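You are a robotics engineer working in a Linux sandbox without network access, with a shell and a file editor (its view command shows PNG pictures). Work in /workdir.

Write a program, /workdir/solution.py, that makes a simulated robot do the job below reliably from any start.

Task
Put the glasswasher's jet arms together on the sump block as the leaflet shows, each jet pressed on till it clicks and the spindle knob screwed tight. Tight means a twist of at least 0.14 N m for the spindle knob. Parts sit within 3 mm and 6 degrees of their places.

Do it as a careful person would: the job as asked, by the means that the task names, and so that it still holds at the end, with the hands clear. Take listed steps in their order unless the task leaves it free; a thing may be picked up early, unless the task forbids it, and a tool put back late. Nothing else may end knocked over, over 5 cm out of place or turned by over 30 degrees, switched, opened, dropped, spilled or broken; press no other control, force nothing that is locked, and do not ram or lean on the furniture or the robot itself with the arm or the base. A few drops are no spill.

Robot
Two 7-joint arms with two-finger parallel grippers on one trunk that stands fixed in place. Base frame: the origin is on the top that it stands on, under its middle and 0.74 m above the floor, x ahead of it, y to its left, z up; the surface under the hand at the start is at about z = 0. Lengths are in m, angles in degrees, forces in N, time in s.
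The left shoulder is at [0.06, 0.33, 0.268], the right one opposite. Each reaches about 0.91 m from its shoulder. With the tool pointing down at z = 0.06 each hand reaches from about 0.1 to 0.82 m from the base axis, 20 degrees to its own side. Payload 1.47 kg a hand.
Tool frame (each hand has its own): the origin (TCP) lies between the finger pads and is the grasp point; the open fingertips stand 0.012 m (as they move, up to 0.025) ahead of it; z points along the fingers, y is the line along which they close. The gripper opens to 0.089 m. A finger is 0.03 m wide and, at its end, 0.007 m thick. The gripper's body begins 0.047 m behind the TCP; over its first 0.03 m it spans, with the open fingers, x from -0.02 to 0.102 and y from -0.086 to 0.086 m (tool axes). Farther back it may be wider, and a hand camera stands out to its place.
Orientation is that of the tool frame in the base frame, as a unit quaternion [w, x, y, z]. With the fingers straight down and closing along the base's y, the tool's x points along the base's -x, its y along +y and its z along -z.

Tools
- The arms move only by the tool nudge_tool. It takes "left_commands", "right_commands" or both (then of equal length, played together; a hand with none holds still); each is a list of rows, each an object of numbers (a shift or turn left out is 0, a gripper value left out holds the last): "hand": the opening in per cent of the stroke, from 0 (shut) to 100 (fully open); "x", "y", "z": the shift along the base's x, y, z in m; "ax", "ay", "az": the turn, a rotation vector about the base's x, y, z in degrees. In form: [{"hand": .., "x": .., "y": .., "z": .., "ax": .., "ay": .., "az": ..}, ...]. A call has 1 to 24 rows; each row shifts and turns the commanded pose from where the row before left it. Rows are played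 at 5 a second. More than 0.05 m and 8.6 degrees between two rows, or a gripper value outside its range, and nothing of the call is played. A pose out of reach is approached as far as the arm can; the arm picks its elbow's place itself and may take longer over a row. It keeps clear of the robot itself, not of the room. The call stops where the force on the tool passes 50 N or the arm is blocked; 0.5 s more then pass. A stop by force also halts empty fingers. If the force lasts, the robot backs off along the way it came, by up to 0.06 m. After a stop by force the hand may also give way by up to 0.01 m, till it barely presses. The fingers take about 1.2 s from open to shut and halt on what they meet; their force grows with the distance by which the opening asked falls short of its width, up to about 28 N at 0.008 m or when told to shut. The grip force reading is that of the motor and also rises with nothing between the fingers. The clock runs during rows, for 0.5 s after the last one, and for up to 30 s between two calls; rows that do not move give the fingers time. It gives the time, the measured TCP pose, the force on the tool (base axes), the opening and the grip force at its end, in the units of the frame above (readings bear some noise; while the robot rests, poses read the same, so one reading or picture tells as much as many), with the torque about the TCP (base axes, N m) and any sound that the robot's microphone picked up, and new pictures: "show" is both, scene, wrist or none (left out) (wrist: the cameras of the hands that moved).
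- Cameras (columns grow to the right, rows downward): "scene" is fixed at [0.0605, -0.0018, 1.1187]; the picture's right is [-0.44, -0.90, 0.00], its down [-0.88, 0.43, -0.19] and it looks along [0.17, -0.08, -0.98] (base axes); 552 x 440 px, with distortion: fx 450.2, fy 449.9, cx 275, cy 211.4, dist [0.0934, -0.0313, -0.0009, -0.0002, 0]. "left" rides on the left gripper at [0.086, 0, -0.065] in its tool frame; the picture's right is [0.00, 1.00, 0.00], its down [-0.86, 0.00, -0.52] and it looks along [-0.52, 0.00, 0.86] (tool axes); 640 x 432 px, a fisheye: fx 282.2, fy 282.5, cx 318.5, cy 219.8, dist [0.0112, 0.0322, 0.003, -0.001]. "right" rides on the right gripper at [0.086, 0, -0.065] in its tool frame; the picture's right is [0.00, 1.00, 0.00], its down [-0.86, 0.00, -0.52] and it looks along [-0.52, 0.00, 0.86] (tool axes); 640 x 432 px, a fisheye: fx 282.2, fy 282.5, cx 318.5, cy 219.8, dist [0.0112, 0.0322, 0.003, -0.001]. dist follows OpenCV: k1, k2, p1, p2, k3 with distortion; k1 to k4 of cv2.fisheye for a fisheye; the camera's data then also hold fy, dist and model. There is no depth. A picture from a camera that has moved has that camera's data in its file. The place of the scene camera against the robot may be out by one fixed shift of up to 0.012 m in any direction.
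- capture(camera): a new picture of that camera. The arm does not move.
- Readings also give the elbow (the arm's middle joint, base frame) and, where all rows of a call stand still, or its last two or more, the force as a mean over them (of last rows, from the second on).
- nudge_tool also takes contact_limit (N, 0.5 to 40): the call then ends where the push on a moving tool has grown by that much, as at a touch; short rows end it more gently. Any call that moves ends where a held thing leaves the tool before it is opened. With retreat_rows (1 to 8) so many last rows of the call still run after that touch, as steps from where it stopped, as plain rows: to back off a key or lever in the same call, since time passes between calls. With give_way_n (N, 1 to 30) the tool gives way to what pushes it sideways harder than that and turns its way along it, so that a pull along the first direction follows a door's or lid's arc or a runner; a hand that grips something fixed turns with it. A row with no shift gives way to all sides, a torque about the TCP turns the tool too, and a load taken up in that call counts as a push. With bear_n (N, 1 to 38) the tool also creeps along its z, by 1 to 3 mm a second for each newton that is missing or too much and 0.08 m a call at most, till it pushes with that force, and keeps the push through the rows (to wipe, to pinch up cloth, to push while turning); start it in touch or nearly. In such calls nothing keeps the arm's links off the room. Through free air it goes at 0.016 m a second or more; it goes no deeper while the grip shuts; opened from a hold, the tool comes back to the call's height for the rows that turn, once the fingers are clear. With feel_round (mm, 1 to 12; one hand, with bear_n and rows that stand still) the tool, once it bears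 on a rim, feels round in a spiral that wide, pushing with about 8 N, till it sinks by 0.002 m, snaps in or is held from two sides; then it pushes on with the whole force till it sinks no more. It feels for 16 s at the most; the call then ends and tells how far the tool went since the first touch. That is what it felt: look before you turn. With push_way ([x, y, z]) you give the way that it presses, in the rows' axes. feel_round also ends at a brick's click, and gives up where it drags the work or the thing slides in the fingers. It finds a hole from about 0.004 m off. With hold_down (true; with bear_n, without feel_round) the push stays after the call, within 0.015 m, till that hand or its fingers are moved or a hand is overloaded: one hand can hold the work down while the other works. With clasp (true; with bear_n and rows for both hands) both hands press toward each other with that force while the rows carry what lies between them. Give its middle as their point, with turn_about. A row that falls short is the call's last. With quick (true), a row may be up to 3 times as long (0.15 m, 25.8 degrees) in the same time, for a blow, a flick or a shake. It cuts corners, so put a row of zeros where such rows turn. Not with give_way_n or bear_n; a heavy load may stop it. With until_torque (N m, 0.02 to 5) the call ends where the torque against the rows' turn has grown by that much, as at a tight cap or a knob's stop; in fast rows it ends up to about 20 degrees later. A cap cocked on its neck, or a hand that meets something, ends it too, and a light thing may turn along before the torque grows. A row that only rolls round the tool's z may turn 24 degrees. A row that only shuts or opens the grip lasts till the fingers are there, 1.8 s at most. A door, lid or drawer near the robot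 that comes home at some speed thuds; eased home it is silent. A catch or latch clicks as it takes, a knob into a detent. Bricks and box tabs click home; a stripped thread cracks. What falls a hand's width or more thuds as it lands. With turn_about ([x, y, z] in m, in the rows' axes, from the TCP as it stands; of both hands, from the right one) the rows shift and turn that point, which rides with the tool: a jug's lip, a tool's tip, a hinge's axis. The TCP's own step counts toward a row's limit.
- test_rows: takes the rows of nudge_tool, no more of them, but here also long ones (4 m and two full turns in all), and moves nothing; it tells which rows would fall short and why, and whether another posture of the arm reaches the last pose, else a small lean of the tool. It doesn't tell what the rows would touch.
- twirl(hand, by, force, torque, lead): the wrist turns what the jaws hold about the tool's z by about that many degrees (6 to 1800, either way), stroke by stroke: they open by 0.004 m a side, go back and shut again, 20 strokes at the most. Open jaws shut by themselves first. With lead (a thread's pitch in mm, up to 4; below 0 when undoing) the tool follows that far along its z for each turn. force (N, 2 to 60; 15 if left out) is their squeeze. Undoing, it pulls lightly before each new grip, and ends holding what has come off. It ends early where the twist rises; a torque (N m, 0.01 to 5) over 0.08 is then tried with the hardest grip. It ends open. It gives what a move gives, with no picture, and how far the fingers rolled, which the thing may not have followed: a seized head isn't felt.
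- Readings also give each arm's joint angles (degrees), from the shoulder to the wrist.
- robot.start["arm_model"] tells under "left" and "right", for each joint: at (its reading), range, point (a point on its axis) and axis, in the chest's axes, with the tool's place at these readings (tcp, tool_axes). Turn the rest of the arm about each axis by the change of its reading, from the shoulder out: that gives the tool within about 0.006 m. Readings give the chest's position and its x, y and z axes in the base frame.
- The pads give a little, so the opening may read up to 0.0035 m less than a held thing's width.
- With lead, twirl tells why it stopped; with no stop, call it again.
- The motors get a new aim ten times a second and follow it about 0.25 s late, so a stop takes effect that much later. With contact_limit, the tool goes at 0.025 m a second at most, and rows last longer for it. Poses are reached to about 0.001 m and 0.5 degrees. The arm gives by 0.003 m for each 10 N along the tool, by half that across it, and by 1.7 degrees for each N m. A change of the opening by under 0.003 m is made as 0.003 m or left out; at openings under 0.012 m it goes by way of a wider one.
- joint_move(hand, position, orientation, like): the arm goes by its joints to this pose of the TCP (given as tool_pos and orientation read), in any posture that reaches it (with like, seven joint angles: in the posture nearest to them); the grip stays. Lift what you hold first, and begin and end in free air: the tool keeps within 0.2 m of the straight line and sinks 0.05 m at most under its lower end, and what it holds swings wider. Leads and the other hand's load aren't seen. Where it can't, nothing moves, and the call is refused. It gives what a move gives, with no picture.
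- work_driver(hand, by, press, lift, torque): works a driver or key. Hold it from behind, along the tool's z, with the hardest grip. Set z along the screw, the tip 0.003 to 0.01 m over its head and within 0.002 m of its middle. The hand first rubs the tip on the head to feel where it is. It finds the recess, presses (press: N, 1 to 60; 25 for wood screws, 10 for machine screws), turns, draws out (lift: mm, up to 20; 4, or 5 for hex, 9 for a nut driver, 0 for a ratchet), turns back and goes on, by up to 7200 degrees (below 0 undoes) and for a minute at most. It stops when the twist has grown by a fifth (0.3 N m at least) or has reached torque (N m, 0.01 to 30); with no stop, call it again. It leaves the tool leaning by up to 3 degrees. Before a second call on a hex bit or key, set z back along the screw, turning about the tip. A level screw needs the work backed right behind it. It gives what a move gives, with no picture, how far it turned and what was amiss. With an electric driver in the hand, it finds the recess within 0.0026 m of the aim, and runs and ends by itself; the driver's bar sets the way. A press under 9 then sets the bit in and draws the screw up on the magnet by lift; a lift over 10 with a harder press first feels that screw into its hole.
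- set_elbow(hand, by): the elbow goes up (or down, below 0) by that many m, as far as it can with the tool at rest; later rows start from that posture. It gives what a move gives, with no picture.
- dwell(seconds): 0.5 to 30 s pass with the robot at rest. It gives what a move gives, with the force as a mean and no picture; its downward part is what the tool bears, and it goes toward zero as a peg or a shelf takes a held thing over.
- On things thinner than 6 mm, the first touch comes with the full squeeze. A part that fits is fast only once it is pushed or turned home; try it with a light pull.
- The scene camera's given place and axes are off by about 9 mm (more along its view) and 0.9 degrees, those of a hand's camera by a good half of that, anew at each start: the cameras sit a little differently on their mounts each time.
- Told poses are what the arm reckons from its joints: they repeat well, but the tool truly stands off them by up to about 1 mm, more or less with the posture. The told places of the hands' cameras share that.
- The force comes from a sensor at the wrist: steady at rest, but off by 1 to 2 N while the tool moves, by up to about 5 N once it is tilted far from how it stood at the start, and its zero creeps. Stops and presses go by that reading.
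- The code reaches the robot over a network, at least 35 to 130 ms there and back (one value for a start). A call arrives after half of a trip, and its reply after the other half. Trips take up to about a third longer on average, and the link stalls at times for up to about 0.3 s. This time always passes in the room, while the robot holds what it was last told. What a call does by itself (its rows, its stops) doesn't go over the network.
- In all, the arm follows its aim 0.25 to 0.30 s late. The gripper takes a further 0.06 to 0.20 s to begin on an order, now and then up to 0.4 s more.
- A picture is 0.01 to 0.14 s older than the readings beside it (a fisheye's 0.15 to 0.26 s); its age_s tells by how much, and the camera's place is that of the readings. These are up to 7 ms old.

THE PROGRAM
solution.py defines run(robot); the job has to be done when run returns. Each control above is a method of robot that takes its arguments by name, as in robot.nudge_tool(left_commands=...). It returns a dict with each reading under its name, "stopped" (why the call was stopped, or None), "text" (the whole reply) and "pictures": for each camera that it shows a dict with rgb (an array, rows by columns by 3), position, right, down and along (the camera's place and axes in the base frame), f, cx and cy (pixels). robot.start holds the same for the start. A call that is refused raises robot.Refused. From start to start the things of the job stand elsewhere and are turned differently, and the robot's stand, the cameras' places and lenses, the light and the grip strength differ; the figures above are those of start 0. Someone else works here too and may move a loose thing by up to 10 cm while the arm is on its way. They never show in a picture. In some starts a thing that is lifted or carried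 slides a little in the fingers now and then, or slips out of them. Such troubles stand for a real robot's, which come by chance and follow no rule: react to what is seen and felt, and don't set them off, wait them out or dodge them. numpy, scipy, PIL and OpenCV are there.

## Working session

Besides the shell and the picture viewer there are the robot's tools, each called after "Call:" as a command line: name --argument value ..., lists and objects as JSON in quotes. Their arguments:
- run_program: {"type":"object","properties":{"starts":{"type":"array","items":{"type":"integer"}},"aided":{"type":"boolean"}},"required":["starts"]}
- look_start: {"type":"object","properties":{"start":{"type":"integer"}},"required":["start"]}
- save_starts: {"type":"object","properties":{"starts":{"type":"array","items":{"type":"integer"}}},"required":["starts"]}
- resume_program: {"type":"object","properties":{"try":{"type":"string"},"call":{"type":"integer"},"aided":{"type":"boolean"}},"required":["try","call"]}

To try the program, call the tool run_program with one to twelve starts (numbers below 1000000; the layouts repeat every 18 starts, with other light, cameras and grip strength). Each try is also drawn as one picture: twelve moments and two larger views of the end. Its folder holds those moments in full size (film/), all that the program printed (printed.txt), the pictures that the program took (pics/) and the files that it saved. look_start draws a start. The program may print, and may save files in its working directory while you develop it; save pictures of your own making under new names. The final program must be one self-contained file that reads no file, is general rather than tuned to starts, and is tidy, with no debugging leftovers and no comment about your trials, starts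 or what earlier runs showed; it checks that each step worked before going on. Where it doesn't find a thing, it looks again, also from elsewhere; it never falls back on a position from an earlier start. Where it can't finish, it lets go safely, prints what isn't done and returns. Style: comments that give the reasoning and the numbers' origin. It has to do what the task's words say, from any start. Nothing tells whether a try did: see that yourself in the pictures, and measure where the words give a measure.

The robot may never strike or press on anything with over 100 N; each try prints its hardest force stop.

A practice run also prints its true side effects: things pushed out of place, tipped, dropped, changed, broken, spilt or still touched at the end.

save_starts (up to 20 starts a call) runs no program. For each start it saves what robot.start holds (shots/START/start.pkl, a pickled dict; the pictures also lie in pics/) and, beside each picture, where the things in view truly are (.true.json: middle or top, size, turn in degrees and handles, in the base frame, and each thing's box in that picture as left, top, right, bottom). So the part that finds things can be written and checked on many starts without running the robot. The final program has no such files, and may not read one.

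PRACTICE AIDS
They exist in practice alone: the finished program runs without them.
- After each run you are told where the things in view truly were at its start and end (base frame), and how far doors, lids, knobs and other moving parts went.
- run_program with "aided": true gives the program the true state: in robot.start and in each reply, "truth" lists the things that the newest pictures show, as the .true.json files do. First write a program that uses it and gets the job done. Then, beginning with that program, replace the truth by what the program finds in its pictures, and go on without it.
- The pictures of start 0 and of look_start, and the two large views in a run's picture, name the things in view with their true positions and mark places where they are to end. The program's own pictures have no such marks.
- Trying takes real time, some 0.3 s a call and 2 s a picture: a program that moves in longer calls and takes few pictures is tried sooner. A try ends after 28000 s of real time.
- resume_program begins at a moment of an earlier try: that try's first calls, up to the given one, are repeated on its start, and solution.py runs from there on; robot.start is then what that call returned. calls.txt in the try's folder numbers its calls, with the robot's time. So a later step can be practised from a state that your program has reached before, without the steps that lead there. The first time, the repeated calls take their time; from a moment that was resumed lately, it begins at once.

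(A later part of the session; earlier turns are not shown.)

```bash
cd /workdir && cat src/j_*.py
```

```text
# ------------------------------------------------------------------------------------- the job

# Where each hand looks from, 0.28 m up: x, y and the way its camera faces. Together they show all
# that the hands can reach. The second round looks past whatever hid a part from the first.
LOOKOUTS = (
    {"left": ((0.35, 0.25, 90), (0.45, 0.10, 0), (0.42, 0.22, 180), (0.30, 0.05, 180), (0.33, 0.05, -90)),
     "right": ((0.33, -0.45, -90), (0.42, -0.20, 0), (0.33, -0.30, 90), (0.30, -0.15, 180),
               (0.42, -0.42, 180))},
    {"left": ((0.40, 0.35, 135), (0.45, 0.28, 45), (0.20, 0.08, -135), (0.45, 0.00, -135)),
     "right": ((0.42, -0.40, -45), (0.20, -0.55, -135), (0.20, -0.08, 135), (0.45, -0.30, 135))})

ATTEMPTS = 6


class Job:
    def __init__(self, robot):
        self.robot = robot
        self.hands = [Hand(robot, side) for side in ("left", "right")]
        self.scene = Scene(self.hands)

    # -- getting about

    def route(self, hand, posture, obstacles):
        """Postures that lead to this one clear of the obstacles, or None."""
        arm, obstacles = hand.arm, obstacles[obstacles[:, 2] > 0.1]
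        boxes = np.vstack([gripper_boxes(hand.width)] + ([load_box(hand.load)] if hand.load else []))

        def room(joints):
            return min(clearance(obstacles, *arm.forward(joints)[:2], boxes),
                       arm_clearance(obstacles, arm, joints))

        def havens(joints):
            """Postures with the same roll in which the wrist has room: drawn in, or out in front."""
            return [[np.r_[joints[0], inner, joints[6]]], [np.r_[joints[0] / 2, joints[1:]]],
                    [np.r_[0, inner, joints[6]]]]

        inner = arm.solve(vec(arm.shoulder[:2] + (0.27, 0), 0.33), pointing_down(180))[1:6]
        start, least = hand.joints, min(0.02, room(hand.joints) - 0.002, room(posture) - 0.002)
        if room(posture) < 0.002:
            return None
        for vias in sorted((a + b for a, b in product([[]] + havens(start), [[]] + havens(posture))), key=len):
            legs = list(zip([start] + vias, vias + [posture]))
            if all(room(joints) >= least for a, b in legs for joints in np.linspace(a, b, 14)):
                # A swing has to keep near the straight line, so a long one is made in parts.
                return [joints for a, b in legs
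                        for joints in np.linspace(a, b, 2 + int(abs(a[0] - b[0]) / 1.2))[1:]]
        return None

    def swing(self, hand, posture, obstacles):
        if np.abs(hand.joints - posture).max() < 0.02:
            return True
        route = [posture] if obstacles is None else self.route(hand, posture, obstacles)
        return route is not None and all(hand.swing(joints) for joints in route)

    def travel(self, hand, posture):
        """Parks the other arm and goes to a posture at travel height; tells whether it got there."""
        scene, idle = self.scene, self.scene.other(hand)
        # Before the first look nothing is known, but nothing on the bench is as high as the hands.
        if scene.fixed is None:
            return self.swing(idle, scene.parked[idle], None) and self.swing(hand, posture, None)
        self.swing(idle, scene.parked[idle], scene.obstacles(idle))
        return self.swing(hand, posture, scene.obstacles(hand))

    def go_over(self, ways):
        """Travels to the first of the approaches that the robot accepts, and gives it."""
        refused = []
        for way in ways:
            # What the robot refuses at one pose, it also refuses within 5 cm and 25 degrees of it.
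            if any(way.hand is other.hand and apart(way.pos, other.pos) < 0.05
                   and np.trace(way.rot.T @ other.rot) > 2.8 for other in refused):
                continue
            if self.travel(way.hand, way.posture):
                if not way.hand.load:
                    way.hand.set_opening(way.opening)
                if way.hand.reaches((way.pos, way.rot)):
                    return way
            refused.append(way)
            if len(refused) == 8:
                break
        return None

    def rise(self, hand):
        """Draws a hand back along its own axis to travel height."""
        posture = posture_over(hand.arm, *hand.aim)
        if hand.pos[2] < TRAVEL_HEIGHTS[-1] - 0.005:
            top = hand.arm.forward(posture)[0] if posture is not None else vec(hand.pos[:2], 0.25)
            hand.try_move(top)

    # -- looking

    def look_round(self, lookouts):
        """Pictures from the lookouts. The first round also calibrates each hand's camera."""
        views, first = [], self.scene.fixed is None
        for hand in self.hands:
            own = []
            for (x, y, yaw), opening in zip(lookouts[hand.side], (1, 0.55, 0.25, 1, 1)):
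                posture = hand.arm.solve(vec(x, y, 0.28), pointing_down(yaw))
                if posture is not None and self.travel(hand, posture):
                    hand.set_opening(STROKE * (opening if first else 1))
                    own.append(hand.look())
            if first:
                hand.mount = calibrate(own)
                for view in own:
                    view.set_mount(hand.mount)
            views += own
        return views

    def survey(self):
        """Finds the block and all the loose parts, looking again from elsewhere if need be."""
        scene, views = self.scene, []
        for lookouts in LOOKOUTS:
            views += self.look_round(lookouts)
            found = scene.find_all(views)
            if found and not scene.missing():
                return
        if not found:
            raise Trouble("the sump block or the leaflet is not to be seen")

    def check_load(self, hand, view):
        """Measures how the load sits between the fingers; gives the picture of what lies beyond."""
        held, axes = hand.held(), turn("z", yaw_of(hand.rot))
        turns = (0, 0, 0) if isinstance(held.kind, Round) else (0, 0.5, 2)
        seen, worth = fit_thing([view], held, (0.002, 0.0004, 0, *turns), axes=axes)
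        slid, rival = fit_thing([view], held, (0.002, 0.0004, 0.002, *turns),
                                ((0, 0.005, 0.001), (2, 0.006, 0.001)), axes)
        # One picture tells the height too poorly to fit a part by, so one that has slid is taken anew.
        if rival > max(1.9 * worth, 0.5):
            hand.hold(slid)
            raise Trouble(f"the {held.kind.name} has slid in the fingers")
        if max(worth, rival) < 0.3:
            raise Trouble(f"the {held.kind.name} sits askew in the fingers")
        hand.hold(seen)
        return view.past([seen])

    def measure_block(self, view, edges=edges_of, span=0.006):
        turns = 1 if edges is edges_of else 0
        return fit_thing([view.past(view.screens + self.scene.fitted())], self.scene.block,
                         (0.002, 0.002, 0, 0, 0, turns), span and ((0, span, 0.001), (1, span, 0.001)), edges=edges)

    def measure_arm(self, step, view, swing):
        """Measures how a mounted arm is turned, which it does freely; gives the arm as it stands."""
        scene, seat = self.scene, self.scene.seat(step)
        arm, worth = fit_thing([view.past(view.screens + scene.fitted(step))], seat,
                               (0.001, 0.002, 0, 0, 0, 3), axes=seat.rot,
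                               search=((1, 0.003, 0.001), (5, swing, swing / 12)))
        if worth < 0.3:
            raise Trouble(f"the {step.kind.name} is not where it was")
        scene.turned[step] += wrap(arm.yaw - seat.yaw)
        return arm

    def check_block(self, view):
        """Makes sure from travel height that the block still stands where it stood."""
        if self.measure_block(view, span=0)[1] < 0.2:
            raise Trouble("the block is not where it was")

    def shows_seated(self, view, step):
        turns = 0 if isinstance(step.kind, Round) else 2
        return fit_thing([view.past(self.scene.fitted())], self.scene.seat(step), (0.001, 0.001, 0.001, 0, 0, turns),
                         ((0, 0.003, 0.001), (1, 0.003, 0.001)))[1] > 0.3

    # -- taking and leaving

    def pick(self, part, way):
        """Takes a part, unless a close look calls for a new plan; tells whether it did."""
        hand, kind = way.hand, part.kind
        grip = 0 if part.fallen else kind.grip
        # With the fingertips 7 cm up nothing on the bench can touch them, even if it has moved.
        hand.move(way.back(0.07 - grip), way.rot)
        seen = find_again(hand.look(), part)
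        if not seen:
            raise Trouble(f"the {kind.name} is not where it was")
        same = seen.rot[:, 2] @ part.rot[:, 2] > math.cos(math.radians(15))
        spin = turn("z", wrap(seen.yaw - part.yaw))
        way.pos, way.rot = seen.pos + spin @ (way.pos - part.pos), spin @ way.rot
        part.pos, part.rot = seen.pos, seen.rot
        if not same or not hand.reaches((way.pos, way.rot)):
            self.rise(hand)
            return False
        if not part.fallen:
            part.rot = turn("z", yaw_of(way.rot))       # its x is taken to run along the camera's view
        hand.lean = round(lean_of(way.rot))
        hand.move(way.back(surface(part)[:, 2].max() + 0.005 - grip), way.rot)
        if not hand.try_move(way.pos, way.rot, contact_limit=5) and hand.pos[2] > way.pos[2] + 0.002:
            raise Trouble(f"the fingers met something beside the {kind.name}")
        hand.set_opening(0)
        self.scene.loose.remove(part)
        hand.hold(part)
        hand.load.pos[1] = 0        # the jaws centre it
        self.rise(hand)
        return True

    def let_go(self, hand):
        part, hand.load = hand.held(), None
        hand.set_opening(2 * part.kind.radius + 0.011)
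        return part

    def set_down(self, hand, lean, holds):
        """Leaves the load where one of the `holds` can take it, or else where this hand can."""
        way = self.go_over(way for takers in (holds, [(hand, 0)]) if takers
                           for way in self.scene.ways_to_set_down(hand, lean, takers))
        if not way:
            raise Trouble(f"there is no free place for the {hand.load.kind.name}")
        hand.move(way.back(0.015), way.rot)
        hand.move(way.pos + 0.008 * UP)
        hand.lower(0.010, 3, step=0.002)
        self.scene.loose.append(settled(self.let_go(hand)))
        self.rise(hand)

    def follow(self, plans, holds):
        """Follows the first plan that the robot accepts; gives the hand if that keeps the part."""
        for part, ways, landing in plans:
            way = self.go_over(ways)
            if way:
                if self.pick(part, way) and landing is not None:
                    self.set_down(way.hand, landing, holds)
                return way.hand if way.hand.load else None
        raise Trouble("no hand can take the part")

    def fetch(self, step):
        """Takes a part for this step in such a way that it can be fitted; gives the hand."""
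        holds = self.scene.holds_for(step)
        if not holds or not self.scene.parts(step.kind):
            raise Trouble(f"no {step.kind.name} is to be seen" if holds else "no hand reaches the seat")
        # A part that has landed upside down has to be turned three times.
        for _ in range(8):
            hand = self.follow(self.scene.plans_to_fetch(step, holds), holds)
            if hand:
                return hand
        raise Trouble(f"the {step.kind.name} does not come to stand where a hand can take it")

    # -- fitting

    def bring(self, hand, step, pos, yaw=None):
        """Moves the load's foot to a place, tilted as its step needs it."""
        tilt = self.scene.tilt(step)
        yaw = bearing(tilt.T @ hand.held().rot[:, 0]) if yaw is None else yaw
        hand.move(*tool_pose(hand.load, pos, yaw, tilt))

    def sink(self, hand, level):
        """Lowers the load till its foot is on `level`, feeling for the way where it catches."""
        start = hand.pos
        for _ in range(4):
            hand.lower(hand.held().pos[2] - level + 0.001, 4)
            if hand.held().pos[2] > level + 0.003:
                hand.play([{}] * 3, bear_n=10, feel_round=3, push_way=[0, 0, -1])
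            # The hole is never that far from where it was seen: the load has slipped off instead.
            if apart(hand.pos, start) > 0.006:
                break
            if hand.held().pos[2] < level + 0.003:
                return
        raise Trouble(f"the {hand.load.kind.name} does not go in")

    def put_in_well(self, hand, step):
        scene = self.scene
        self.check_block(self.check_load(hand, hand.look()))
        self.bring(hand, step, vec(scene.seat(step).pos[:2], step.entry + 0.02))
        block, worth = self.measure_block(self.check_load(hand, hand.look()))
        if worth > 0.25:
            scene.block = block
        self.bring(hand, step, vec(scene.seat(step).pos[:2], step.entry + 0.005))
        self.sink(hand, step.level)

    def centre_on_spindle(self, hand, step):
        scene, is_arm = self.scene, isinstance(step.kind, JetArm)
        over, yaw = vec(scene.block.pos[:2], step.entry + 0.02), hand.held().yaw
        # The load would hide the spindle, so it is first held ahead of it or, if long, beside it.
        offsets = [(0.02, 0, 0)] * (not is_arm) + [(0.02, 0.035, 0), (0.02, -0.035, 0), (0, 0, 0)]
        for offset in offsets:
            pose = tool_pose(hand.load, over + turn("z", yaw) @ offset, yaw)
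            if clearance(scene.obstacles(hand), *pose, gripper_boxes(hand.width)) > 0.005 and hand.reaches(pose):
                hand.move(*pose)
                break
        view = self.check_load(hand, hand.look())
        block, worth = self.measure_block(view, spindle_edges, 0.004)
        if worth < 0.35:
            raise Trouble("the spindle is not where it was")
        scene.block = block
        if is_arm:
            yaw += wrap(scene.seat(step).yaw - yaw, 180)
        self.bring(hand, step, vec(block.pos[:2], step.entry + 0.005), yaw)

    def slip_on_spindle(self, hand, step):
        self.centre_on_spindle(hand, step)
        self.sink(hand, step.release)
        # The part has half a millimetre of play, so it tells the spindle's place better than a look.
        self.scene.block.pos = hand.held().pos * (1, 1, 0)

    def screw_on(self, hand, step):
        self.centre_on_spindle(hand, step)
        hand.lower(0.015, 4)
        over_foot = hand.pos[2] - hand.held().pos[2]
        # The job asks for 0.14 N m, and the wrist's reading is good to about 0.04. The thread is
        # M8, with 1.25 mm a turn, and takes about six turns.
        for _ in range(6):
            if hand.twirl(torque=0.24, lead=1.25):
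                break
        else:
            raise Trouble("the knob does not get tight")
        if hand.pos[2] - over_foot > step.level + 0.007:
            raise Trouble("the knob has jammed on the thread")

    def find_nipple(self, hand, step):
        """Looks at the nipple from close by; gives the place where the jet's foot belongs."""
        scene = self.scene
        # Held over its neighbours and a little ahead, the jet hides nothing of the nipple.
        self.bring(hand, step, scene.seat(step).pos + 0.024 * UP + 0.012 * heading(yaw_of(hand.rot)))
        view = self.check_load(hand, hand.look())
        arm = find_crescent(view, self.measure_arm(step.arm, view, 3), step.x)
        near, worth = fit_thing([view.past(view.screens + scene.fitted(step.arm) + [scene.spindle()])], arm,
                                (0.0005, 0.001, 0, 0, 0, 0), axes=arm.rot,
                                edges=lambda thing, view: nipple_edges(thing, step.x, view))
        return (near if worth > 0.35 else arm).carry(vec(step.x, 0, arm.kind.height))

    def press_on(self, hand, step):
        """Puts a jet over its nipple and presses as hard as the grip bears."""
        view = self.check_load(hand, hand.look())
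        self.check_block(view)
        self.measure_arm(step.arm, view, 15)
        # Across the arm a picture is exact; along it, it may miss by as much as the socket allows.
        for along in (0, 0.0015, -0.0015):
            foot = self.find_nipple(hand, step) + along * self.scene.seat(step).rot[:, 0]
            self.bring(hand, step, foot + 0.020 * UP)
            self.bring(hand, step, foot + 0.009 * UP)
            depth = hand.held().pos[2] - step.release
            # At about 24 N the jet would slide between the pads.
            snapped, sunk = hand.press_home(depth + 0.002, 16)
            if snapped:
                self.scene.clicked.append(step)
            # Over the nipple it ends within 2 mm of its seat; on top of it, 5 mm or more.
            if snapped or abs(depth - sunk) < 0.003:
                return
            hand.move(vec(hand.aim[0][:2], hand.aim[0][2] + sunk + 0.011))
        raise Trouble(f"the {step.kind.name} does not go over its nipple")

    def tamp(self, step):
        """Presses a jet that sits on its nipple home with the shut fingertips."""
        scene = self.scene
        way = self.go_over(scene.ways_to_tamp(step))
        if not way:
            raise Trouble(f"no hand reaches the {step.kind.name}")
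        hand, planned = way.hand, scene.seat(step)
        self.measure_arm(step.arm, hand.look(), 15)
        over = way.pos + (step.level - step.release + 0.008) * UP
        for _ in range(3):
            hand.move(over + 0.02 * UP + scene.seat(step).pos - planned.pos, way.rot)
            jet, worth = fit_thing([hand.look()], scene.seat(step), (0.002, 0.002, 0.001, 0, 0, 0),
                                   ((0, 0.004, 0.001), (1, 0.004, 0.001)))
            if worth < 0.35:
                scene.done.remove(step)
                raise Trouble(f"the {step.kind.name} has come off its nipple")
            hand.set_opening(0)
            hand.move(over + (jet.pos - planned.pos) * (1, 1, 0))
            # Clicks take up to about 30 N, and at 45 N the robot counts its arm as blocked.
            if hand.press_home(step.level - step.release + 0.010, 38)[0]:
                scene.clicked.append(step)
                return self.rise(hand)
            hand.move(hand.aim[0] + 0.025 * UP)
            hand.set_opening(way.opening)
        raise Trouble(f"the {step.kind.name} does not click")

    def clear_ahead(self, step):
        """Before an arm goes on, moves the parts that it would hang over."""
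        for part in self.scene.in_the_way(step) if isinstance(step.kind, JetArm) else ():
            holds = self.scene.holds_for([later for later in STEPS if later.kind is part.kind][-1])
            for _ in range(3):
                if holds and part in self.scene.loose:
                    self.follow(self.scene.plans_to_shift(part), holds)

    def place(self, step):
        scene = self.scene
        self.clear_ahead(step)
        hand = self.fetch(step)
        way = self.go_over(scene.ways_to_seat(step, hand, hand.load))
        if not way:
            scene.barred.add((step, hand, hand.lean))
            raise Trouble(f"the {step.kind.name} cannot be brought to its seat")
        if step.arm:
            self.press_on(hand, step)
        elif step.kind in WELLS:
            self.put_in_well(hand, step)
        elif step.kind is KNOB:
            self.screw_on(hand, step)
        else:
            self.slip_on_spindle(hand, step)
        if hand.load:
            self.let_go(hand)
        hand.move(hand.aim[0] + 0.06 * way_out(hand.rot))
        # What counts for a jet is its click.
        seated = step.arm or self.shows_seated(hand.look(), step)
        self.rise(hand)
        if not (seated or self.shows_seated(hand.look(), step)):
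            raise Trouble(f"the {step.kind.name} has not stayed on its seat")
        scene.done.append(step)

    def fit(self, step):
        if step not in self.scene.done:
            self.place(step)
        if step.arm and step not in self.scene.clicked:
            self.tamp(step)

    def square(self, step):
        """Turns a mounted arm back to its place by closing the fingers loosely round one end."""
        scene = self.scene
        for _ in range(4):
            way = self.go_over(scene.ways_to_straddle(step))
            if not way:
                raise Trouble(f"no hand reaches the {step.kind.name}")
            hand = way.hand
            # Measured in one picture, the block and the arm share the camera's errors.
            view = hand.look()
            self.check_block(view)
            block, _ = self.measure_block(view)
            off = wrap(self.measure_arm(step, view, 15).yaw - block.yaw - step.yaw, 180)
            # The outermost jets are 3 mm off their places once the arm is 1.4 degrees off its own.
            if abs(off) < 0.7:
                return
            hand.move(way.back(0.04), way.rot)
            arm = self.measure_arm(step, hand.look(), 3)
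            arm.rot = turn("z", -off) @ arm.rot
            along, aside, _ = arm.local(way.pos)
            pos = way.pos - aside * arm.rot[:, 1]
            hand.move(pos + 0.035 * UP)
            if hand.try_move(pos, contact_limit=4):
                # The arm is widest at the fingers' inner edges; 1 mm of play keeps them from squeezing.
                hand.set_opening(step.kind.width_at(abs(along) - 0.016) + 0.001)
                hand.set_opening(way.opening)
                scene.turned[step] -= off
            self.rise(hand)
        raise Trouble(f"the {step.kind.name} does not stay in its place")

    # -- the whole

    def free_hands(self):
        for hand in self.hands:
            self.rise(hand)
            if hand.load:
                self.set_down(hand, hand.lean, [])

    def insist(self, action, step):
        """Tries a step again after trouble, each time with empty hands and a fresh look round."""
        for attempt in range(ATTEMPTS):
            try:
                if attempt or not self.scene.block:
                    self.free_hands()
                    self.survey()
                action(step)
                return True
            except (Trouble, self.robot.Refused) as trouble:
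                print(f"Trouble: {trouble}.")
        return False

    def retire(self):
        """Leaves both hands empty and folded away."""
        try:
            self.free_hands()
        except Trouble as trouble:
            print(f"Trouble: {trouble}.")
        for hand in self.hands if self.scene.block else ():
            self.swing(hand, self.scene.parked[hand], self.scene.obstacles(hand))

    def carry_out(self):
        tasks = [(self.fit, step) for step in STEPS] + [(self.square, WASH), (self.square, RINSE)]
        while tasks and self.insist(*tasks[0]):
            del tasks[0]
        self.retire()
        left = ", ".join(f"{action.__name__} the {step.kind.name}" for action, step in tasks)
        print(f"Not done: {left}." if tasks else "The jet arms are put together.")


def run(robot):
    Job(robot).carry_out()
```

```bash
cd /workdir && cat dev/wrap.py dev/wrap2.py dev/lib.py dev/blob.py dev/tr.sh dev/seg.sh dev/st.py dev/ed.py dev/build.sh; ls runs | tail -20
```

```text
# ---- development wrapper: logs calls, keeps pictures with their poses
import sys as _sys, pickle as _pickle, time as _time, traceback as _tb
class _Proxy:
    def __init__(s, robot):
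        s._r = robot; s.start = robot.start; s.Refused = robot.Refused; s.n = 0; s.last = robot.start; s.shots = 0; s.truth = None
    def __getattr__(s, name):
        f = getattr(s._r, name)
        def call(**kw):
            s.n += 1
            h = kw.get('hand') or kw.get('camera') or ('left' if 'left_commands' in kw else 'right')
            short = {k: v for k, v in kw.items() if not k.endswith('commands') and k not in ('hand', 'orientation', 'camera', 'like')}
            if 'position' in short: short['position'] = np.round(short['position'], 3).tolist()
            rows = kw.get(h + '_commands')
            if rows is not None:
                tot = {k: round(sum(r.get(k, 0) for r in rows) * (1000 if len(k) == 1 else 1), 1) for k in ('x', 'y', 'z', 'ax', 'ay', 'az')}
                short['rows'] = '%d %s' % (len(rows), ' '.join('%s%+g' % kv for kv in tot.items() if kv[1])) + ''.join(' hand=%.0f' % r['hand'] for r in rows if 'hand' in r)
            try: r = f(**kw)
            except s.Refused as e:
                print('  #%d %s %s %s REFUSED %s' % (s.n, name, h, short, e)); raise
            if name == 'capture':
                d = {k: v for k, v in s.last.items() if k not in ('pictures', 'arm_model')}; d['pictures'] = r['pictures']; d['truth'] = s.truth = r.get('truth')
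                _pickle.dump(d, open('snap_%03d_%s.pkl' % (s.n, h), 'wb')); print('  #%d capture %s' % (s.n, h))
            elif name == 'test_rows':
                if 'fall short' in r['text']: print('  #%d test_rows %s %s: %s' % (s.n, h, short, r['text'][:300]))
            else:
                s.last = r
                extra = {k: v for k, v in r.items() if not k.startswith(('left_', 'right_', 'chest', 'left joints', 'right joints', 'stopped', 'head')) and k not in ('text', 'pictures', 'time_s', 'stopped', 'truth', 'taken')}
                print('  #%d %s %s %s -> %s F%s T%s w%.1f g%.0f t%.0f %s %s' % (s.n, name.split('_')[0], h[0], short, np.round(np.array(r[h + '_tool_pos']) * 1000, 1).tolist(), r[h + '_contact_force'], np.round(r[h + '_torque'], 2).tolist(), r[h + '_width'] * 1000, r[h + '_grasp_force'], r['time_s'], (r['stopped'] or '').split('; the commanded')[0].replace('the force on the tool changed by as much as was asked', 'TOUCH').replace('stopped in row', 'row').replace(' (left hand)', '').replace(' (right hand)', ''), extra or ''))
                if VERBOSE and (name in ('twirl',) or 'feel_round' in kw or 'bear_n' in kw): print('     TEXT', [l for l in r['text'].split('\n') if not l.startswith(('head', 'left_', 'right_', 'chest', 'time_s', 'left joints', 'right joints'))])
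            _sys.stdout.flush()
            return r
        return call
VERBOSE = False
_inner = run
def run(robot):
    np.set_printoptions(suppress=True, linewidth=200)
    out = _sys.stdout; _sys.stdout = open('log.txt', 'w'); t0 = _time.process_time()
    try: _inner(_Proxy(robot))
    except SystemError: pass
    except Exception:
        _tb.print_exc(file=_sys.stdout); print('CRASH', _tb.format_exc()[-250:], file=out)
    print('cpu %.0f' % (_time.process_time() - t0)); _sys.stdout.flush(); _sys.stdout = out


def _enc(t):
    if isinstance(t, Thing): return ('THING', getattr(t.kind, 'name', t.kind), t.pos, t.rot)
    if isinstance(t, (Round, JetArm)): return ('KIND', t.name)
    if isinstance(t, (list, tuple)): return type(t)(_enc(x) for x in t)
    if isinstance(t, dict): return {k: _enc(v) for k, v in t.items()}
    return t
def _dec(t):
    K = {k.name: k for k in ROUND_KINDS + (WASH_ARM, RINSE_ARM)}
    if isinstance(t, tuple) and len(t) == 4 and isinstance(t[0], str) and t[0] == 'THING': return Thing(K.get(t[1], t[1]), t[2], t[3])
    if isinstance(t, tuple) and len(t) == 3 and isinstance(t[0], str): return Thing(K.get(t[0], t[0]), t[1], t[2])
    if isinstance(t, tuple) and len(t) == 2 and isinstance(t[0], str) and t[0] == 'KIND': return K[t[1]]
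    if isinstance(t, (list, tuple)): return type(t)(_dec(x) for x in t)
    if isinstance(t, dict): return {k: _dec(v) for k, v in t.items()}
    return t
def save_state(job, tag):
    d = dict(job.__dict__); d.pop('robot', None); d['hands'] = [(h.mount, h.load) for h in job.hands]
    _pickle.dump(_enc(d), open('state_%s.pkl' % tag, 'wb')); print('STATE', tag, 'after call', job.hands[0].robot.n)
def load_state(job, blob):
    d = _dec(_pickle.loads(blob))
    for h, (m, l) in zip(job.hands, d.pop('hands')):
        h.mount, h.load = m, l; print('mount', h.side, np.round(m * ([1e3] * 3 + [57.3] * 3), 2))
    job.__dict__.update(d)


# ---- development hooks: log every fit, keep the state after each step
_fit_thing = fit_thing
def fit_thing(views, thing, spread, search=(), axes=np.eye(3), edges=edges_of):
    new, worth = _fit_thing(views, thing, spread, search, axes, edges)
    who = _sys._getframe(1).f_code.co_name
    if who not in ('<listcomp>', 'find_block', 'find_jet_arm'):
        extra = ''
        if who == 'check_load' and search: who = 'rival'
        if 0:
            fr, w2 = _fit_thing(views, thing, (0.003, 0.0004, 0.003, 0, 4, spread[5]), (), axes, edges)
            v = views[0]; l = fr.seen_from(v.tool_pos, v.tool_rot)
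            extra = 'free %s tilt %.1f w%.2f' % ((l.pos * 1e3).round(1), Rotation.from_matrix(thing.rot.T @ fr.rot).as_rotvec(degrees=True)[1], w2)
        print('FIT %s %s d%s r%s at %s yaw %.1f worth %.2f %s' % (who, getattr(thing.kind, 'name', thing.kind), (((new.pos - thing.pos) @ axes) * 1e3).round(1), Rotation.from_matrix(thing.rot.T @ new.rot).as_rotvec(degrees=True).round(1), (new.pos * 1e3).round(1), new.yaw, worth, extra))
    return new, worth
_calibrate = calibrate
def calibrate(views):
    m = _calibrate(views); print('CAL', np.round(m * ([1e3] * 3 + [57.3] * 3), 2)); return m
def _save(job, tag):
    sc = job.scene; ix = lambda s: STEPS.index(s)
    d = {k: v for k, v in sc.__dict__.items() if k not in ('hands', 'done', 'turned', 'fixed', 'parked', 'barred', 'clicked')}
    d['fixed'] = sc.fixed.astype(np.float32); d['done'] = [ix(s) for s in sc.done]; d['turned'] = {ix(s): v for s, v in sc.turned.items()}; d['hands'] = [(h.mount, h.load) for h in job.hands]
    _pickle.dump(_enc(d), open('state_%s.pkl' % tag, 'wb')); print('STATE', tag, 'after call', job.hands[0].robot.n, 'time', job.hands[0].robot.last['time_s'])
    for h in job.hands:
        if tag == 'sv': print('mount', h.side, np.round(h.mount * ([1e3] * 3 + [57.3] * 3), 3))
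def _load(job, blob):
    d = _dec(_pickle.loads(blob)); sc = job.scene
    for h, (m, l) in zip(job.hands, d.pop('hands')):
        h.mount, h.load = m, l; print('mount', h.side, np.round(m * ([1e3] * 3 + [57.3] * 3), 3))
    sc.done = [STEPS[i] for i in d.pop('done')]; sc.turned = {STEPS[i]: v for i, v in d.pop('turned').items()}; d['fixed'] = d['fixed'].astype(float)
    sc.__dict__.update(d); f = sc.fixed[sc.fixed[:, 3] == 0]; sc.fixed = np.vstack([fixtures(job.hands, (f[:, 0].max(), f[:, 1].min(), f[:, 1].max())), surface(sc.leaflet)]); sc.parked = {h: parking(h, sc.fixed) for h in job.hands}; sc.clicked = [s for s in sc.done if s.arm]
def _hook(name, after=None, before=None):
    f = getattr(Job, name)
    def g(self, *a, **k):
        if before: before(self, *a)
        r = f(self, *a, **k)
        if after: after(self, *a)
        return r
    g.__name__ = name; setattr(Job, name, g)
def _surveyed(job):
    sc = job.scene
    print('SURVEY', '; '.join('%s %s%s' % (getattr(t.kind, 'name', t.kind), (t.pos[:2] * 1e3).round().astype(int), '' if isinstance(t.kind, Round) and t.rot[2, 2] > .9 else ' %.0f' % t.yaw) for t in [sc.block, sc.leaflet] + sc.loose), 'MISSING', [k.name for k in sc.missing()])
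    if not hasattr(job, '_sv'): job._sv = 1; _save(job, 'sv')
    if globals().get('STOP_AT') == 'sv': raise SystemError('stop')
def _stepped(job, step):
    _save(job, str(STEPS.index(step)))
    if globals().get('STOP_AT') == STEPS.index(step): raise SystemError('stop')
_hook('survey', _surveyed)
_hook('fit', _stepped, lambda job, step: print('STEP', STEPS.index(step), step.kind.name, step.x))
_hook('square', None, lambda job, step: print('STEP square', step.kind.name))
_hook('set_down', lambda job, hand, *a: print('LEFT AT', job.scene.loose[-1].pos.round(3), round(job.scene.loose[-1].tilt)), lambda job, hand, lean, *a: print('SETDOWN', hand.load.kind.name, lean))
_hook('tamp', None, lambda job, step: print('TAMP'))
_hook('pick', None, lambda job, part, way: print('PICK', part.kind.name, way.hand.side, part.pos.round(3), 'tilt %.0f yaw %.0f lean %.0f' % (part.tilt, yaw_of(way.rot), lean_of(way.rot))))
_init = Job.__init__
def _init2(self, robot):
    if 'BLOB' in globals(): robot.start.setdefault('arm_model', ARM_MODEL)
    _init(self, robot)
    if 'BLOB' in globals(): _load(self, BLOB); self._sv = 1
Job.__init__ = _init2
VERBOSE = True
import glob,pickle,time,json,sys
for f in sorted(glob.glob('/workdir/src/*.py')): exec(compile(open(f).read(),f,'exec'))
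def mk(r,h,mount=np.zeros(6)):
    q=r[h+'_orientation']; return View(r['pictures'][h],np.array(r[h+'_tool_pos']),Rotation.from_quat([*q[1:],q[0]]).as_matrix(),r[h+'_width'],mount)
def survey_views(run,verbose=False):
    out=[]
    for h in ('left','right'):
        vs=[mk(pickle.load(open(f,'rb')),h) for f in sorted(glob.glob(f'{run}/snap*_{h}_sv.pkl'))]
        m,q=calibrate(vs)
        if verbose: print(run,h,np.round(m*([1e3]*3+[57.3]*3),2),round(q,2))
        for v in vs: v.set_mount(m)
        out+=vs
    return out
def truth(start):
    seen={}
    for c in ['scene','left','right']:
        for th in json.load(open(f'/workdir/shots/{start%18}/pics/000_{c}.true.json'))['things']: seen[(th['name'],tuple(th['centre']))]=th
    return list(seen.values())
def save(name,im): cv2.imwrite(f'/workdir/view/{name}.png',np.clip(im,0,255).astype(np.uint8)[...,::-1] if im.ndim==3 else np.clip(im,0,255).astype(np.uint8))
import re
def mounts(run):
    out={}
    for l in open(run+'/log.txt'):
        m=re.match(r'mount (\w+) \[(.*)\]',l)
        if m: out[m[1]]=np.array(m[2].split(),float)/([1e3]*3+[57.3]*3)
    return out
def snap(run,n,mrun=None):
    f=glob.glob(f'{run}/snap_{n:03d}_*.pkl')[0]; h='left' if 'left' in f.split('/')[-1] else 'right'
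    r=pickle.load(open(f,'rb')); v=mk(r,h,mounts(mrun or run)[h]); v.truth=r.get('truth'); v.raw=r['pictures'][h]['rgb']; return v
def crop(v,at,size=90,zoom=4,things=(),gain=1.5,edges=None):
    u,w=v.project(np.array(at,float)).astype(int); pad=cv2.copyMakeBorder(v.raw,300,300,300,300,cv2.BORDER_CONSTANT)
    sx,sy=(size,size) if np.isscalar(size) else size
    im=pad[w+300-sy:w+300+sy,u+300-sx:u+300+sx].astype(np.float32)
    im=(255*np.clip(im*gain/255,0,1)**0.8).astype(np.uint8); im=cv2.resize(im,None,fx=zoom,fy=zoom,interpolation=cv2.INTER_CUBIC)
    for t in things:
        e=t.carry((edges or edges_of)(t,v))[:,0]; e=e[v.sees(e)]
        for p in v.project(e): cv2.circle(im,(int(((p[0]-u+sx+0.5)*zoom-0.5)*4),int(((p[1]-w+sy+0.5)*zoom-0.5)*4)),4,(255,0,255),-1,cv2.LINE_AA,2)
    return im
# blob.py RUN TAG: writes dev/_blob.py with that state and the arm model; prints the call to resume from
import sys,pickle,re
run,tag=sys.argv[1:3]; s=int(re.search(r'start(\d+)',run)[1])
st=pickle.load(open(f'/workdir/shots/{s%18}/start.pkl','rb'))
open('/workdir/dev/_blob.py','w').write('BLOB = %r\nARM_MODEL = %r\n'%(open(f'/workdir/runs/{run}/state_{tag}.pkl','rb').read(),st['arm_model']))
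log=open(f'/workdir/runs/{run}/log.txt').read(); t=float(re.search(r'STATE %s after call \d+ time ([\d.]+)'%tag,log)[1])
calls=[c.split() for c in open(f'/workdir/runs/{run}/calls.txt').read().strip().split('\n')]
print('resume at',[c for c in calls if abs(float(c[1])-t)<0.35])
#!/bin/bash
# tr.sh PREFIX : troubles of each run, with the step they came in
cd /workdir/runs; for r in $1*; do echo "== $r $(tail -1 $r/log.txt)"; awk '/^STEP/{s=$2} /^  #/{n=$1} /^Trouble/{sub(/^Trouble: /,""); printf "  [%s %s] %s\n", s, n, $0} /^(Not done|Traceback)/{print "  " substr($0,1,70)}' $r/log.txt; done
#!/bin/bash
# seg.sh RUN A B : compact log between call numbers
awk -v a=$2 -v b=$3 '/^  #/{n=substr($1,2)+0} n>=a && n<=b' /workdir/runs/$1/log.txt | grep -v "rows': '1 '}" | grep -v ' capture ' | sed "s/nudge //; s/{'rows': //; s/'contact_limit'/cl/; s/'rows': //; s/'position': //; s/, / /g; s/'//g; s/}//g; s/ T\[[^]]*\]//; s/ t[0-9]* / /; s/  */ /g" | cut -c1-${W:-170}
exec(open('/workdir/dev/lib.py').read())
src=open('/workdir/dev/wrap.py').read(); import pickle as _pickle
exec(src[src.index('def _enc'):src.index('def save_state')])
class R: pass
def scene_of(run,tag='sv'):
    s=int(re.search(r'start(\d+)',run)[1]); r=R(); r.start=pickle.load(open(f'/workdir/shots/{s%18}/start.pkl','rb'))
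    job=Job(r); d=_dec(pickle.load(open(f'/workdir/runs/{run}/state_{tag}.pkl','rb'))); sc=job.scene
    for h,(m,l) in zip(job.hands,d.pop('hands')): h.mount,h.load=m,l
    sc.done=[STEPS[i] for i in d.pop('done')]; sc.turned={STEPS[i]:v for i,v in d.pop('turned').items()}; d['fixed']=d['fixed'].astype(float); sc.__dict__.update(d); f=sc.fixed[sc.fixed[:,3]==0]; sc.fixed=np.vstack([fixtures(job.hands,(f[:,0].max(),f[:,1].min(),f[:,1].max())),surface(sc.leaflet)]); sc.parked={h:parking(h,sc.fixed) for h in job.hands}
    return job,s
np.set_printoptions(suppress=True,linewidth=200)
def sub(path, old, new):
    path='/workdir/'+path; s=open(path).read(); assert s.count(old)==1,(path,old,s.count(old)); open(path,'w').write(s.replace(old,new))
def between(path,a,b,new):
    path='/workdir/'+path; s=open(path).read(); i=s.index(a); j=s.index(b,i); open(path,'w').write(s[:i]+new+s[j:])
A,B,C,D,E,F,G,H,I,J=['src/'+n+'.py' for n in 'a_geometry b_kit c_gripper d_view e_shapes f_find g_hand h_room i_scene j_job'.split()]
#!/bin/bash
# build.sh [extra dev files]: concatenates the sources (and dev files) into solution.py
cd /workdir; cat src/*.py "$@" > solution.py; python -m py_compile solution.py && wc -l solution.py
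024_start67
025_start67
026_start66
027_start66
028_start75
028_start77
028_start81
029_start77
030_start68
030_start69
030_start70
030_start72
030_start73
030_start74
030_start76
030_start78
030_start79
030_start82
030_start85
030_start89
```

```bash
cd /workdir && cat dev/t_dry.py dev/t_again.py dev/t_seated.py dev/replay.py; dev/tr.sh 030 | cut -c1-200
```

```text
exec(open('/workdir/dev/st.py').read())
# dry run of the planner: the hands are teleported
def teleport(job,out):
    sc=job.scene
    for h in job.hands:
        def swing(j,h=h):
            h.joints=j; h.pos,h.rot=h.arm.forward(j)[:2]; h.aim=h.pos,h.rot; h.n+=1; return True
        h.n=0; h.swing=swing; h.set_opening=lambda w,h=h:setattr(h,'width',w); h.reaches=lambda *a:True
    def pick(part,w):
        h=w.hand; h.width=2*part.kind.radius; yaw=yaw_of(w.rot)
        if not part.fallen: part.rot=turn('z',yaw)
        h.load=part.seen_from(w.pos,w.rot); sc.loose.remove(part)
        h.lean=l=round(lean_of(w.rot)); out.append('%s%s%s%s'%(part.kind.name[:2],h.side[0].upper(),l or '','t' if w.opening-h.width<0.01 else '')); return True
    def set_down(h,lean,holds):
        w=job.go_over(sc.ways_to_set_down(h,lean,holds))
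        if not w: raise Trouble('no place')
        p=settled(Thing(h.load.kind,w.pos+w.rot@h.load.pos,w.rot@h.load.rot)); sc.loose.append(p); h.load=None; out.append('>(%.2f,%.2f,l%d,t%d)'%(*p.pos[:2],lean,p.tilt))
    job.pick,job.set_down=pick,set_down
def dry(run):
    job,s=scene_of(run); sc=job.scene; out=[]; t0=time.time(); teleport(job,out)
    for st in STEPS:
        try:
            job.clear_ahead(st)
            h=job.fetch(st); w=job.go_over(sc.ways_to_seat(st,h,h.load))
            if not w: raise Trouble('noseat')
            if st.arm:
                a=round(abs(wrap(yaw_of(w.rot)-sc.seat(st).yaw,180)))
                if a: out[-1]+='@%d'%a
            top=h.pos[2]
            if top<0.28: out[-1]+='^%.2f'%top
        except Trouble as e: out.append('!!%d:%s'%(STEPS.index(st),e))
        for h in job.hands: h.load=None
        sc.done.append(st)
        if st.arm:
            w=next(sc.ways_to_tamp(st),None); l=round(lean_of(sc.tilt(st).T@w.rot)) if w else 99
            if l: out[-1]+='[T%d]'%l
    print(s%18,' '.join(out),'| swings',[h.n for h in job.hands],'t=%.0f'%(time.time()-t0),flush=True)
if sys.argv[0].endswith('t_dry.py'):
    for run in sys.argv[1:]: dry(run.split('/')[-1])
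exec(open('/workdir/dev/hovers.py').read()); exec(open('/workdir/dev/replay.py').read())
if sys.argv[1]=='drops':
  for run in sys.argv[2:]:
    for r,n,v,p,t in hovers(run):
        t0=time.time(); s=find_again(v,p)
        print(r[-2:],n,p.kind.name[:6],'T',t and t['tilt'],s and (round(s.tilt),round(wrap(s.yaw-yaw_of(v.tool_rot))) if s.tilt%180>1 else 0,t and (1e3*(s.middle-t['centre'])).round(1)),'t%.1f'%(time.time()-t0))
else:
  for run in sys.argv[1:]:
    run=run.split('/')[-1]; out=[]
    for f in fits(run):
        if f['who'] in ('pick','find_again') and isinstance(f['kind'],Round):
            v=snap('/workdir/runs/'+run,f['n']); p=standing(f['kind'],f['at']-f['d']); s=find_again(v,p)
            T=[t for t in v.truth or [] if t['name']==p.kind.name]; t=min(T,key=lambda t:apart(t['centre'],p.pos)) if T else None
            if not s or s.fallen or apart(s.pos,f['at'])>0.0005 or (t and t['tilt']>10): out.append('\n    #%d %s w%.2f -> %s truth tilt %s off %s'%(f['n'],p.kind.name,f['worth'],s and (round(s.tilt),round(1e3*apart(s.pos,f['at']),1)),t and t['tilt'],t and round(1e3*apart(t['centre'],p.pos))))
            else: out.append('.')
    print(run,''.join(out),flush=True)
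exec(open('/workdir/dev/replay.py').read())
import os
for run in sorted(sum((glob.glob('/workdir/runs/'+p+'*') for p in sys.argv[1:]),[])):
    name=os.path.basename(run)
    for f in fits(name):
        if f['who']!='check_seated' or not isinstance(f['kind'],JetArm): continue
        v=snap(run,f['n']); k=f['kind']
        seat=standing(k,f['at']-f['d'],f['yaw'])
        arm,w=fit_thing([v],seat,(0.001,0.002,0,0,0,3),axes=seat.rot,search=((1,0.003,0.001),(5,15,15/12)))
        t=[t for t in v.truth or [] if t['name']==k.name]
        print(name,f['n'],k.name,f['worth'],'%.2f'%w,'%.1f'%(arm.yaw-seat.yaw),t and (t[0]['centre'],t[0].get('turn'),t[0].get('tilt')))
# rebuilds the inputs of logged fits of an (old style) run
exec(open('/workdir/dev/st.py').read())
KINDS={k.name:k for k in ROUND_KINDS+(WASH_ARM,RINSE_ARM)}
def fits(run):
    n=0;step=None;out=[]
    for l in open(f'/workdir/runs/{run}/log.txt'):
        if l.startswith('  #'): n=int(l[3:].split()[0])
        if l.startswith('STEP'): step=l.split()[1]
        m=re.match(r'FIT (\w+) (.*?) d\[(.*?)\] r\[(.*?)\] at \[(.*?)\] yaw (\S+) worth ([\d.]+)',l)
        if m: out.append(dict(who=m[1],kind=KINDS.get(m[2],m[2]),d=np.array(m[3].split(),float)/1e3,r=np.array(m[4].split(),float),at=np.array(m[5].split(),float)/1e3,yaw=float(m[6]),worth=float(m[7]),n=n,step=step))
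    return out
def true_block(run):
    for f in sorted(glob.glob(f'/workdir/runs/{run}/snap_*.pkl'))[:40]:
        for t in pickle.load(open(f,'rb'))['truth'] or []:
            if t['name']=='sump block': return standing('block',(*t['centre'][:2],0),-90)
    job,_=scene_of(run); b=job.scene.block.pos
    return standing('block',(round((b[0]-0.025)/0.05)*0.05+0.025,round((b[1]+0.0175)/0.05)*0.05-0.0175,0),-90)
== 030_start68 cpu 34
== 030_start69 cpu 174
  [1 #73] the filter is not where it was.
  [15 #740] the knob has jammed on the thread.
  [15 #816] no spindle knob is to be seen.
  [15 #892] no spindle knob is to be seen.
  [15 #968] no spindle knob is to be seen.
  [15 #1043] no spindle knob is to be seen.
  [15 #1119] no spindle knob is to be seen.
  Not done: fit the spindle knob, square the wash arm, square the rinse 
== 030_start70 cpu 173
  [3 #132] the wash arm is no longer between the fingers.
  [11 #504] the rinse arm is no longer between the fingers.
  [11 #587] the rinse arm sits askew in the fingers.
  [15 #829] the knob does not get tight.
  [15 #905] no spindle knob is to be seen.
  [15 #981] no spindle knob is to be seen.
  [15 #1057] no hand can take the part.
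  [15 #1133] no spindle knob is to be seen.
  [15 #1209] no spindle knob is to be seen.
  Not done: fit the spindle knob, square the wash arm, square the rinse 
== 030_start72 cpu 45
  [3 #127] the red jet is no longer between the fingers.
== 030_start73 cpu 45
  [1 #71] the filter is not where it was.
== 030_start74 cpu 54
  [3 #155] the wash arm is no longer between the fingers.
  [3 #206] the wash arm is no longer between the fingers.
  [3 #244] no hand can take the part.
  [3 #283] no hand can take the part.
  [3 #322] no hand can take the part.
  [3 #361] no hand can take the part.
  Not done: fit the wash arm, fit the blue jet, fit the blue jet, fit th
== 030_start76 cpu 56
  [3 #174] the wash arm is no longer between the fingers.
  [15 #733] the knob does not get tight.
  [15 #778] the spindle knob is not where it was.
  [15 #823] the spindle knob is not where it was.
  [15 #868] the spindle knob is not where it was.
  [15 #913] the spindle knob is not where it was.
  [15 #989] the spindle knob sits askew in the fingers.
  Not done: fit the spindle knob, square the wash arm, square the rinse 
== 030_start78 cpu 64
  [3 #132] the red jet is no longer between the fingers.
  [3 #176] the wash arm is not where it was.
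  [13 #611] no hand can take the part.
  [13 #650] no hand can take the part.
  [13 #688] no hand can take the part.
  [13 #726] no hand can take the part.
  [13 #764] no hand can take the part.
  [13 #802] no hand can take the part.
  Not done: fit the red jet, fit the slip ring, fit the spindle knob, sq
== 030_start79 cpu 37
  [square #634] the rinse arm does not stay in its place.
== 030_start82 cpu 58
  [4 #194] the left hand was held up on its way.
  [4 #264] the blue jet cannot be brought to its seat.
  [6 #440] the left hand was held up on its way.
  [6 #504] the left hand was held up on its way.
  [6 #567] the left hand was held up on its way.
  [6 #630] the left hand was held up on its way.
  [6 #693] the left hand was held up on its way.
  [6 #758] the left hand was held up on its way.
  Not done: fit the blue jet, fit the blue jet, fit the blue jet, fit th
== 030_start85 cpu 45
  [13 #561] no hand reaches the red jet.
  [13 #599] no hand reaches the red jet.
  [13 #637] no hand reaches the red jet.
  [13 #675] no hand reaches the red jet.
  [13 #713] no hand reaches the red jet.
  [13 #751] no hand reaches the red jet.
  Not done: fit the red jet, fit the slip ring, fit the spindle knob, sq
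== 030_start89 cpu 39
  [15 #596] the spindle is not where it was.
```

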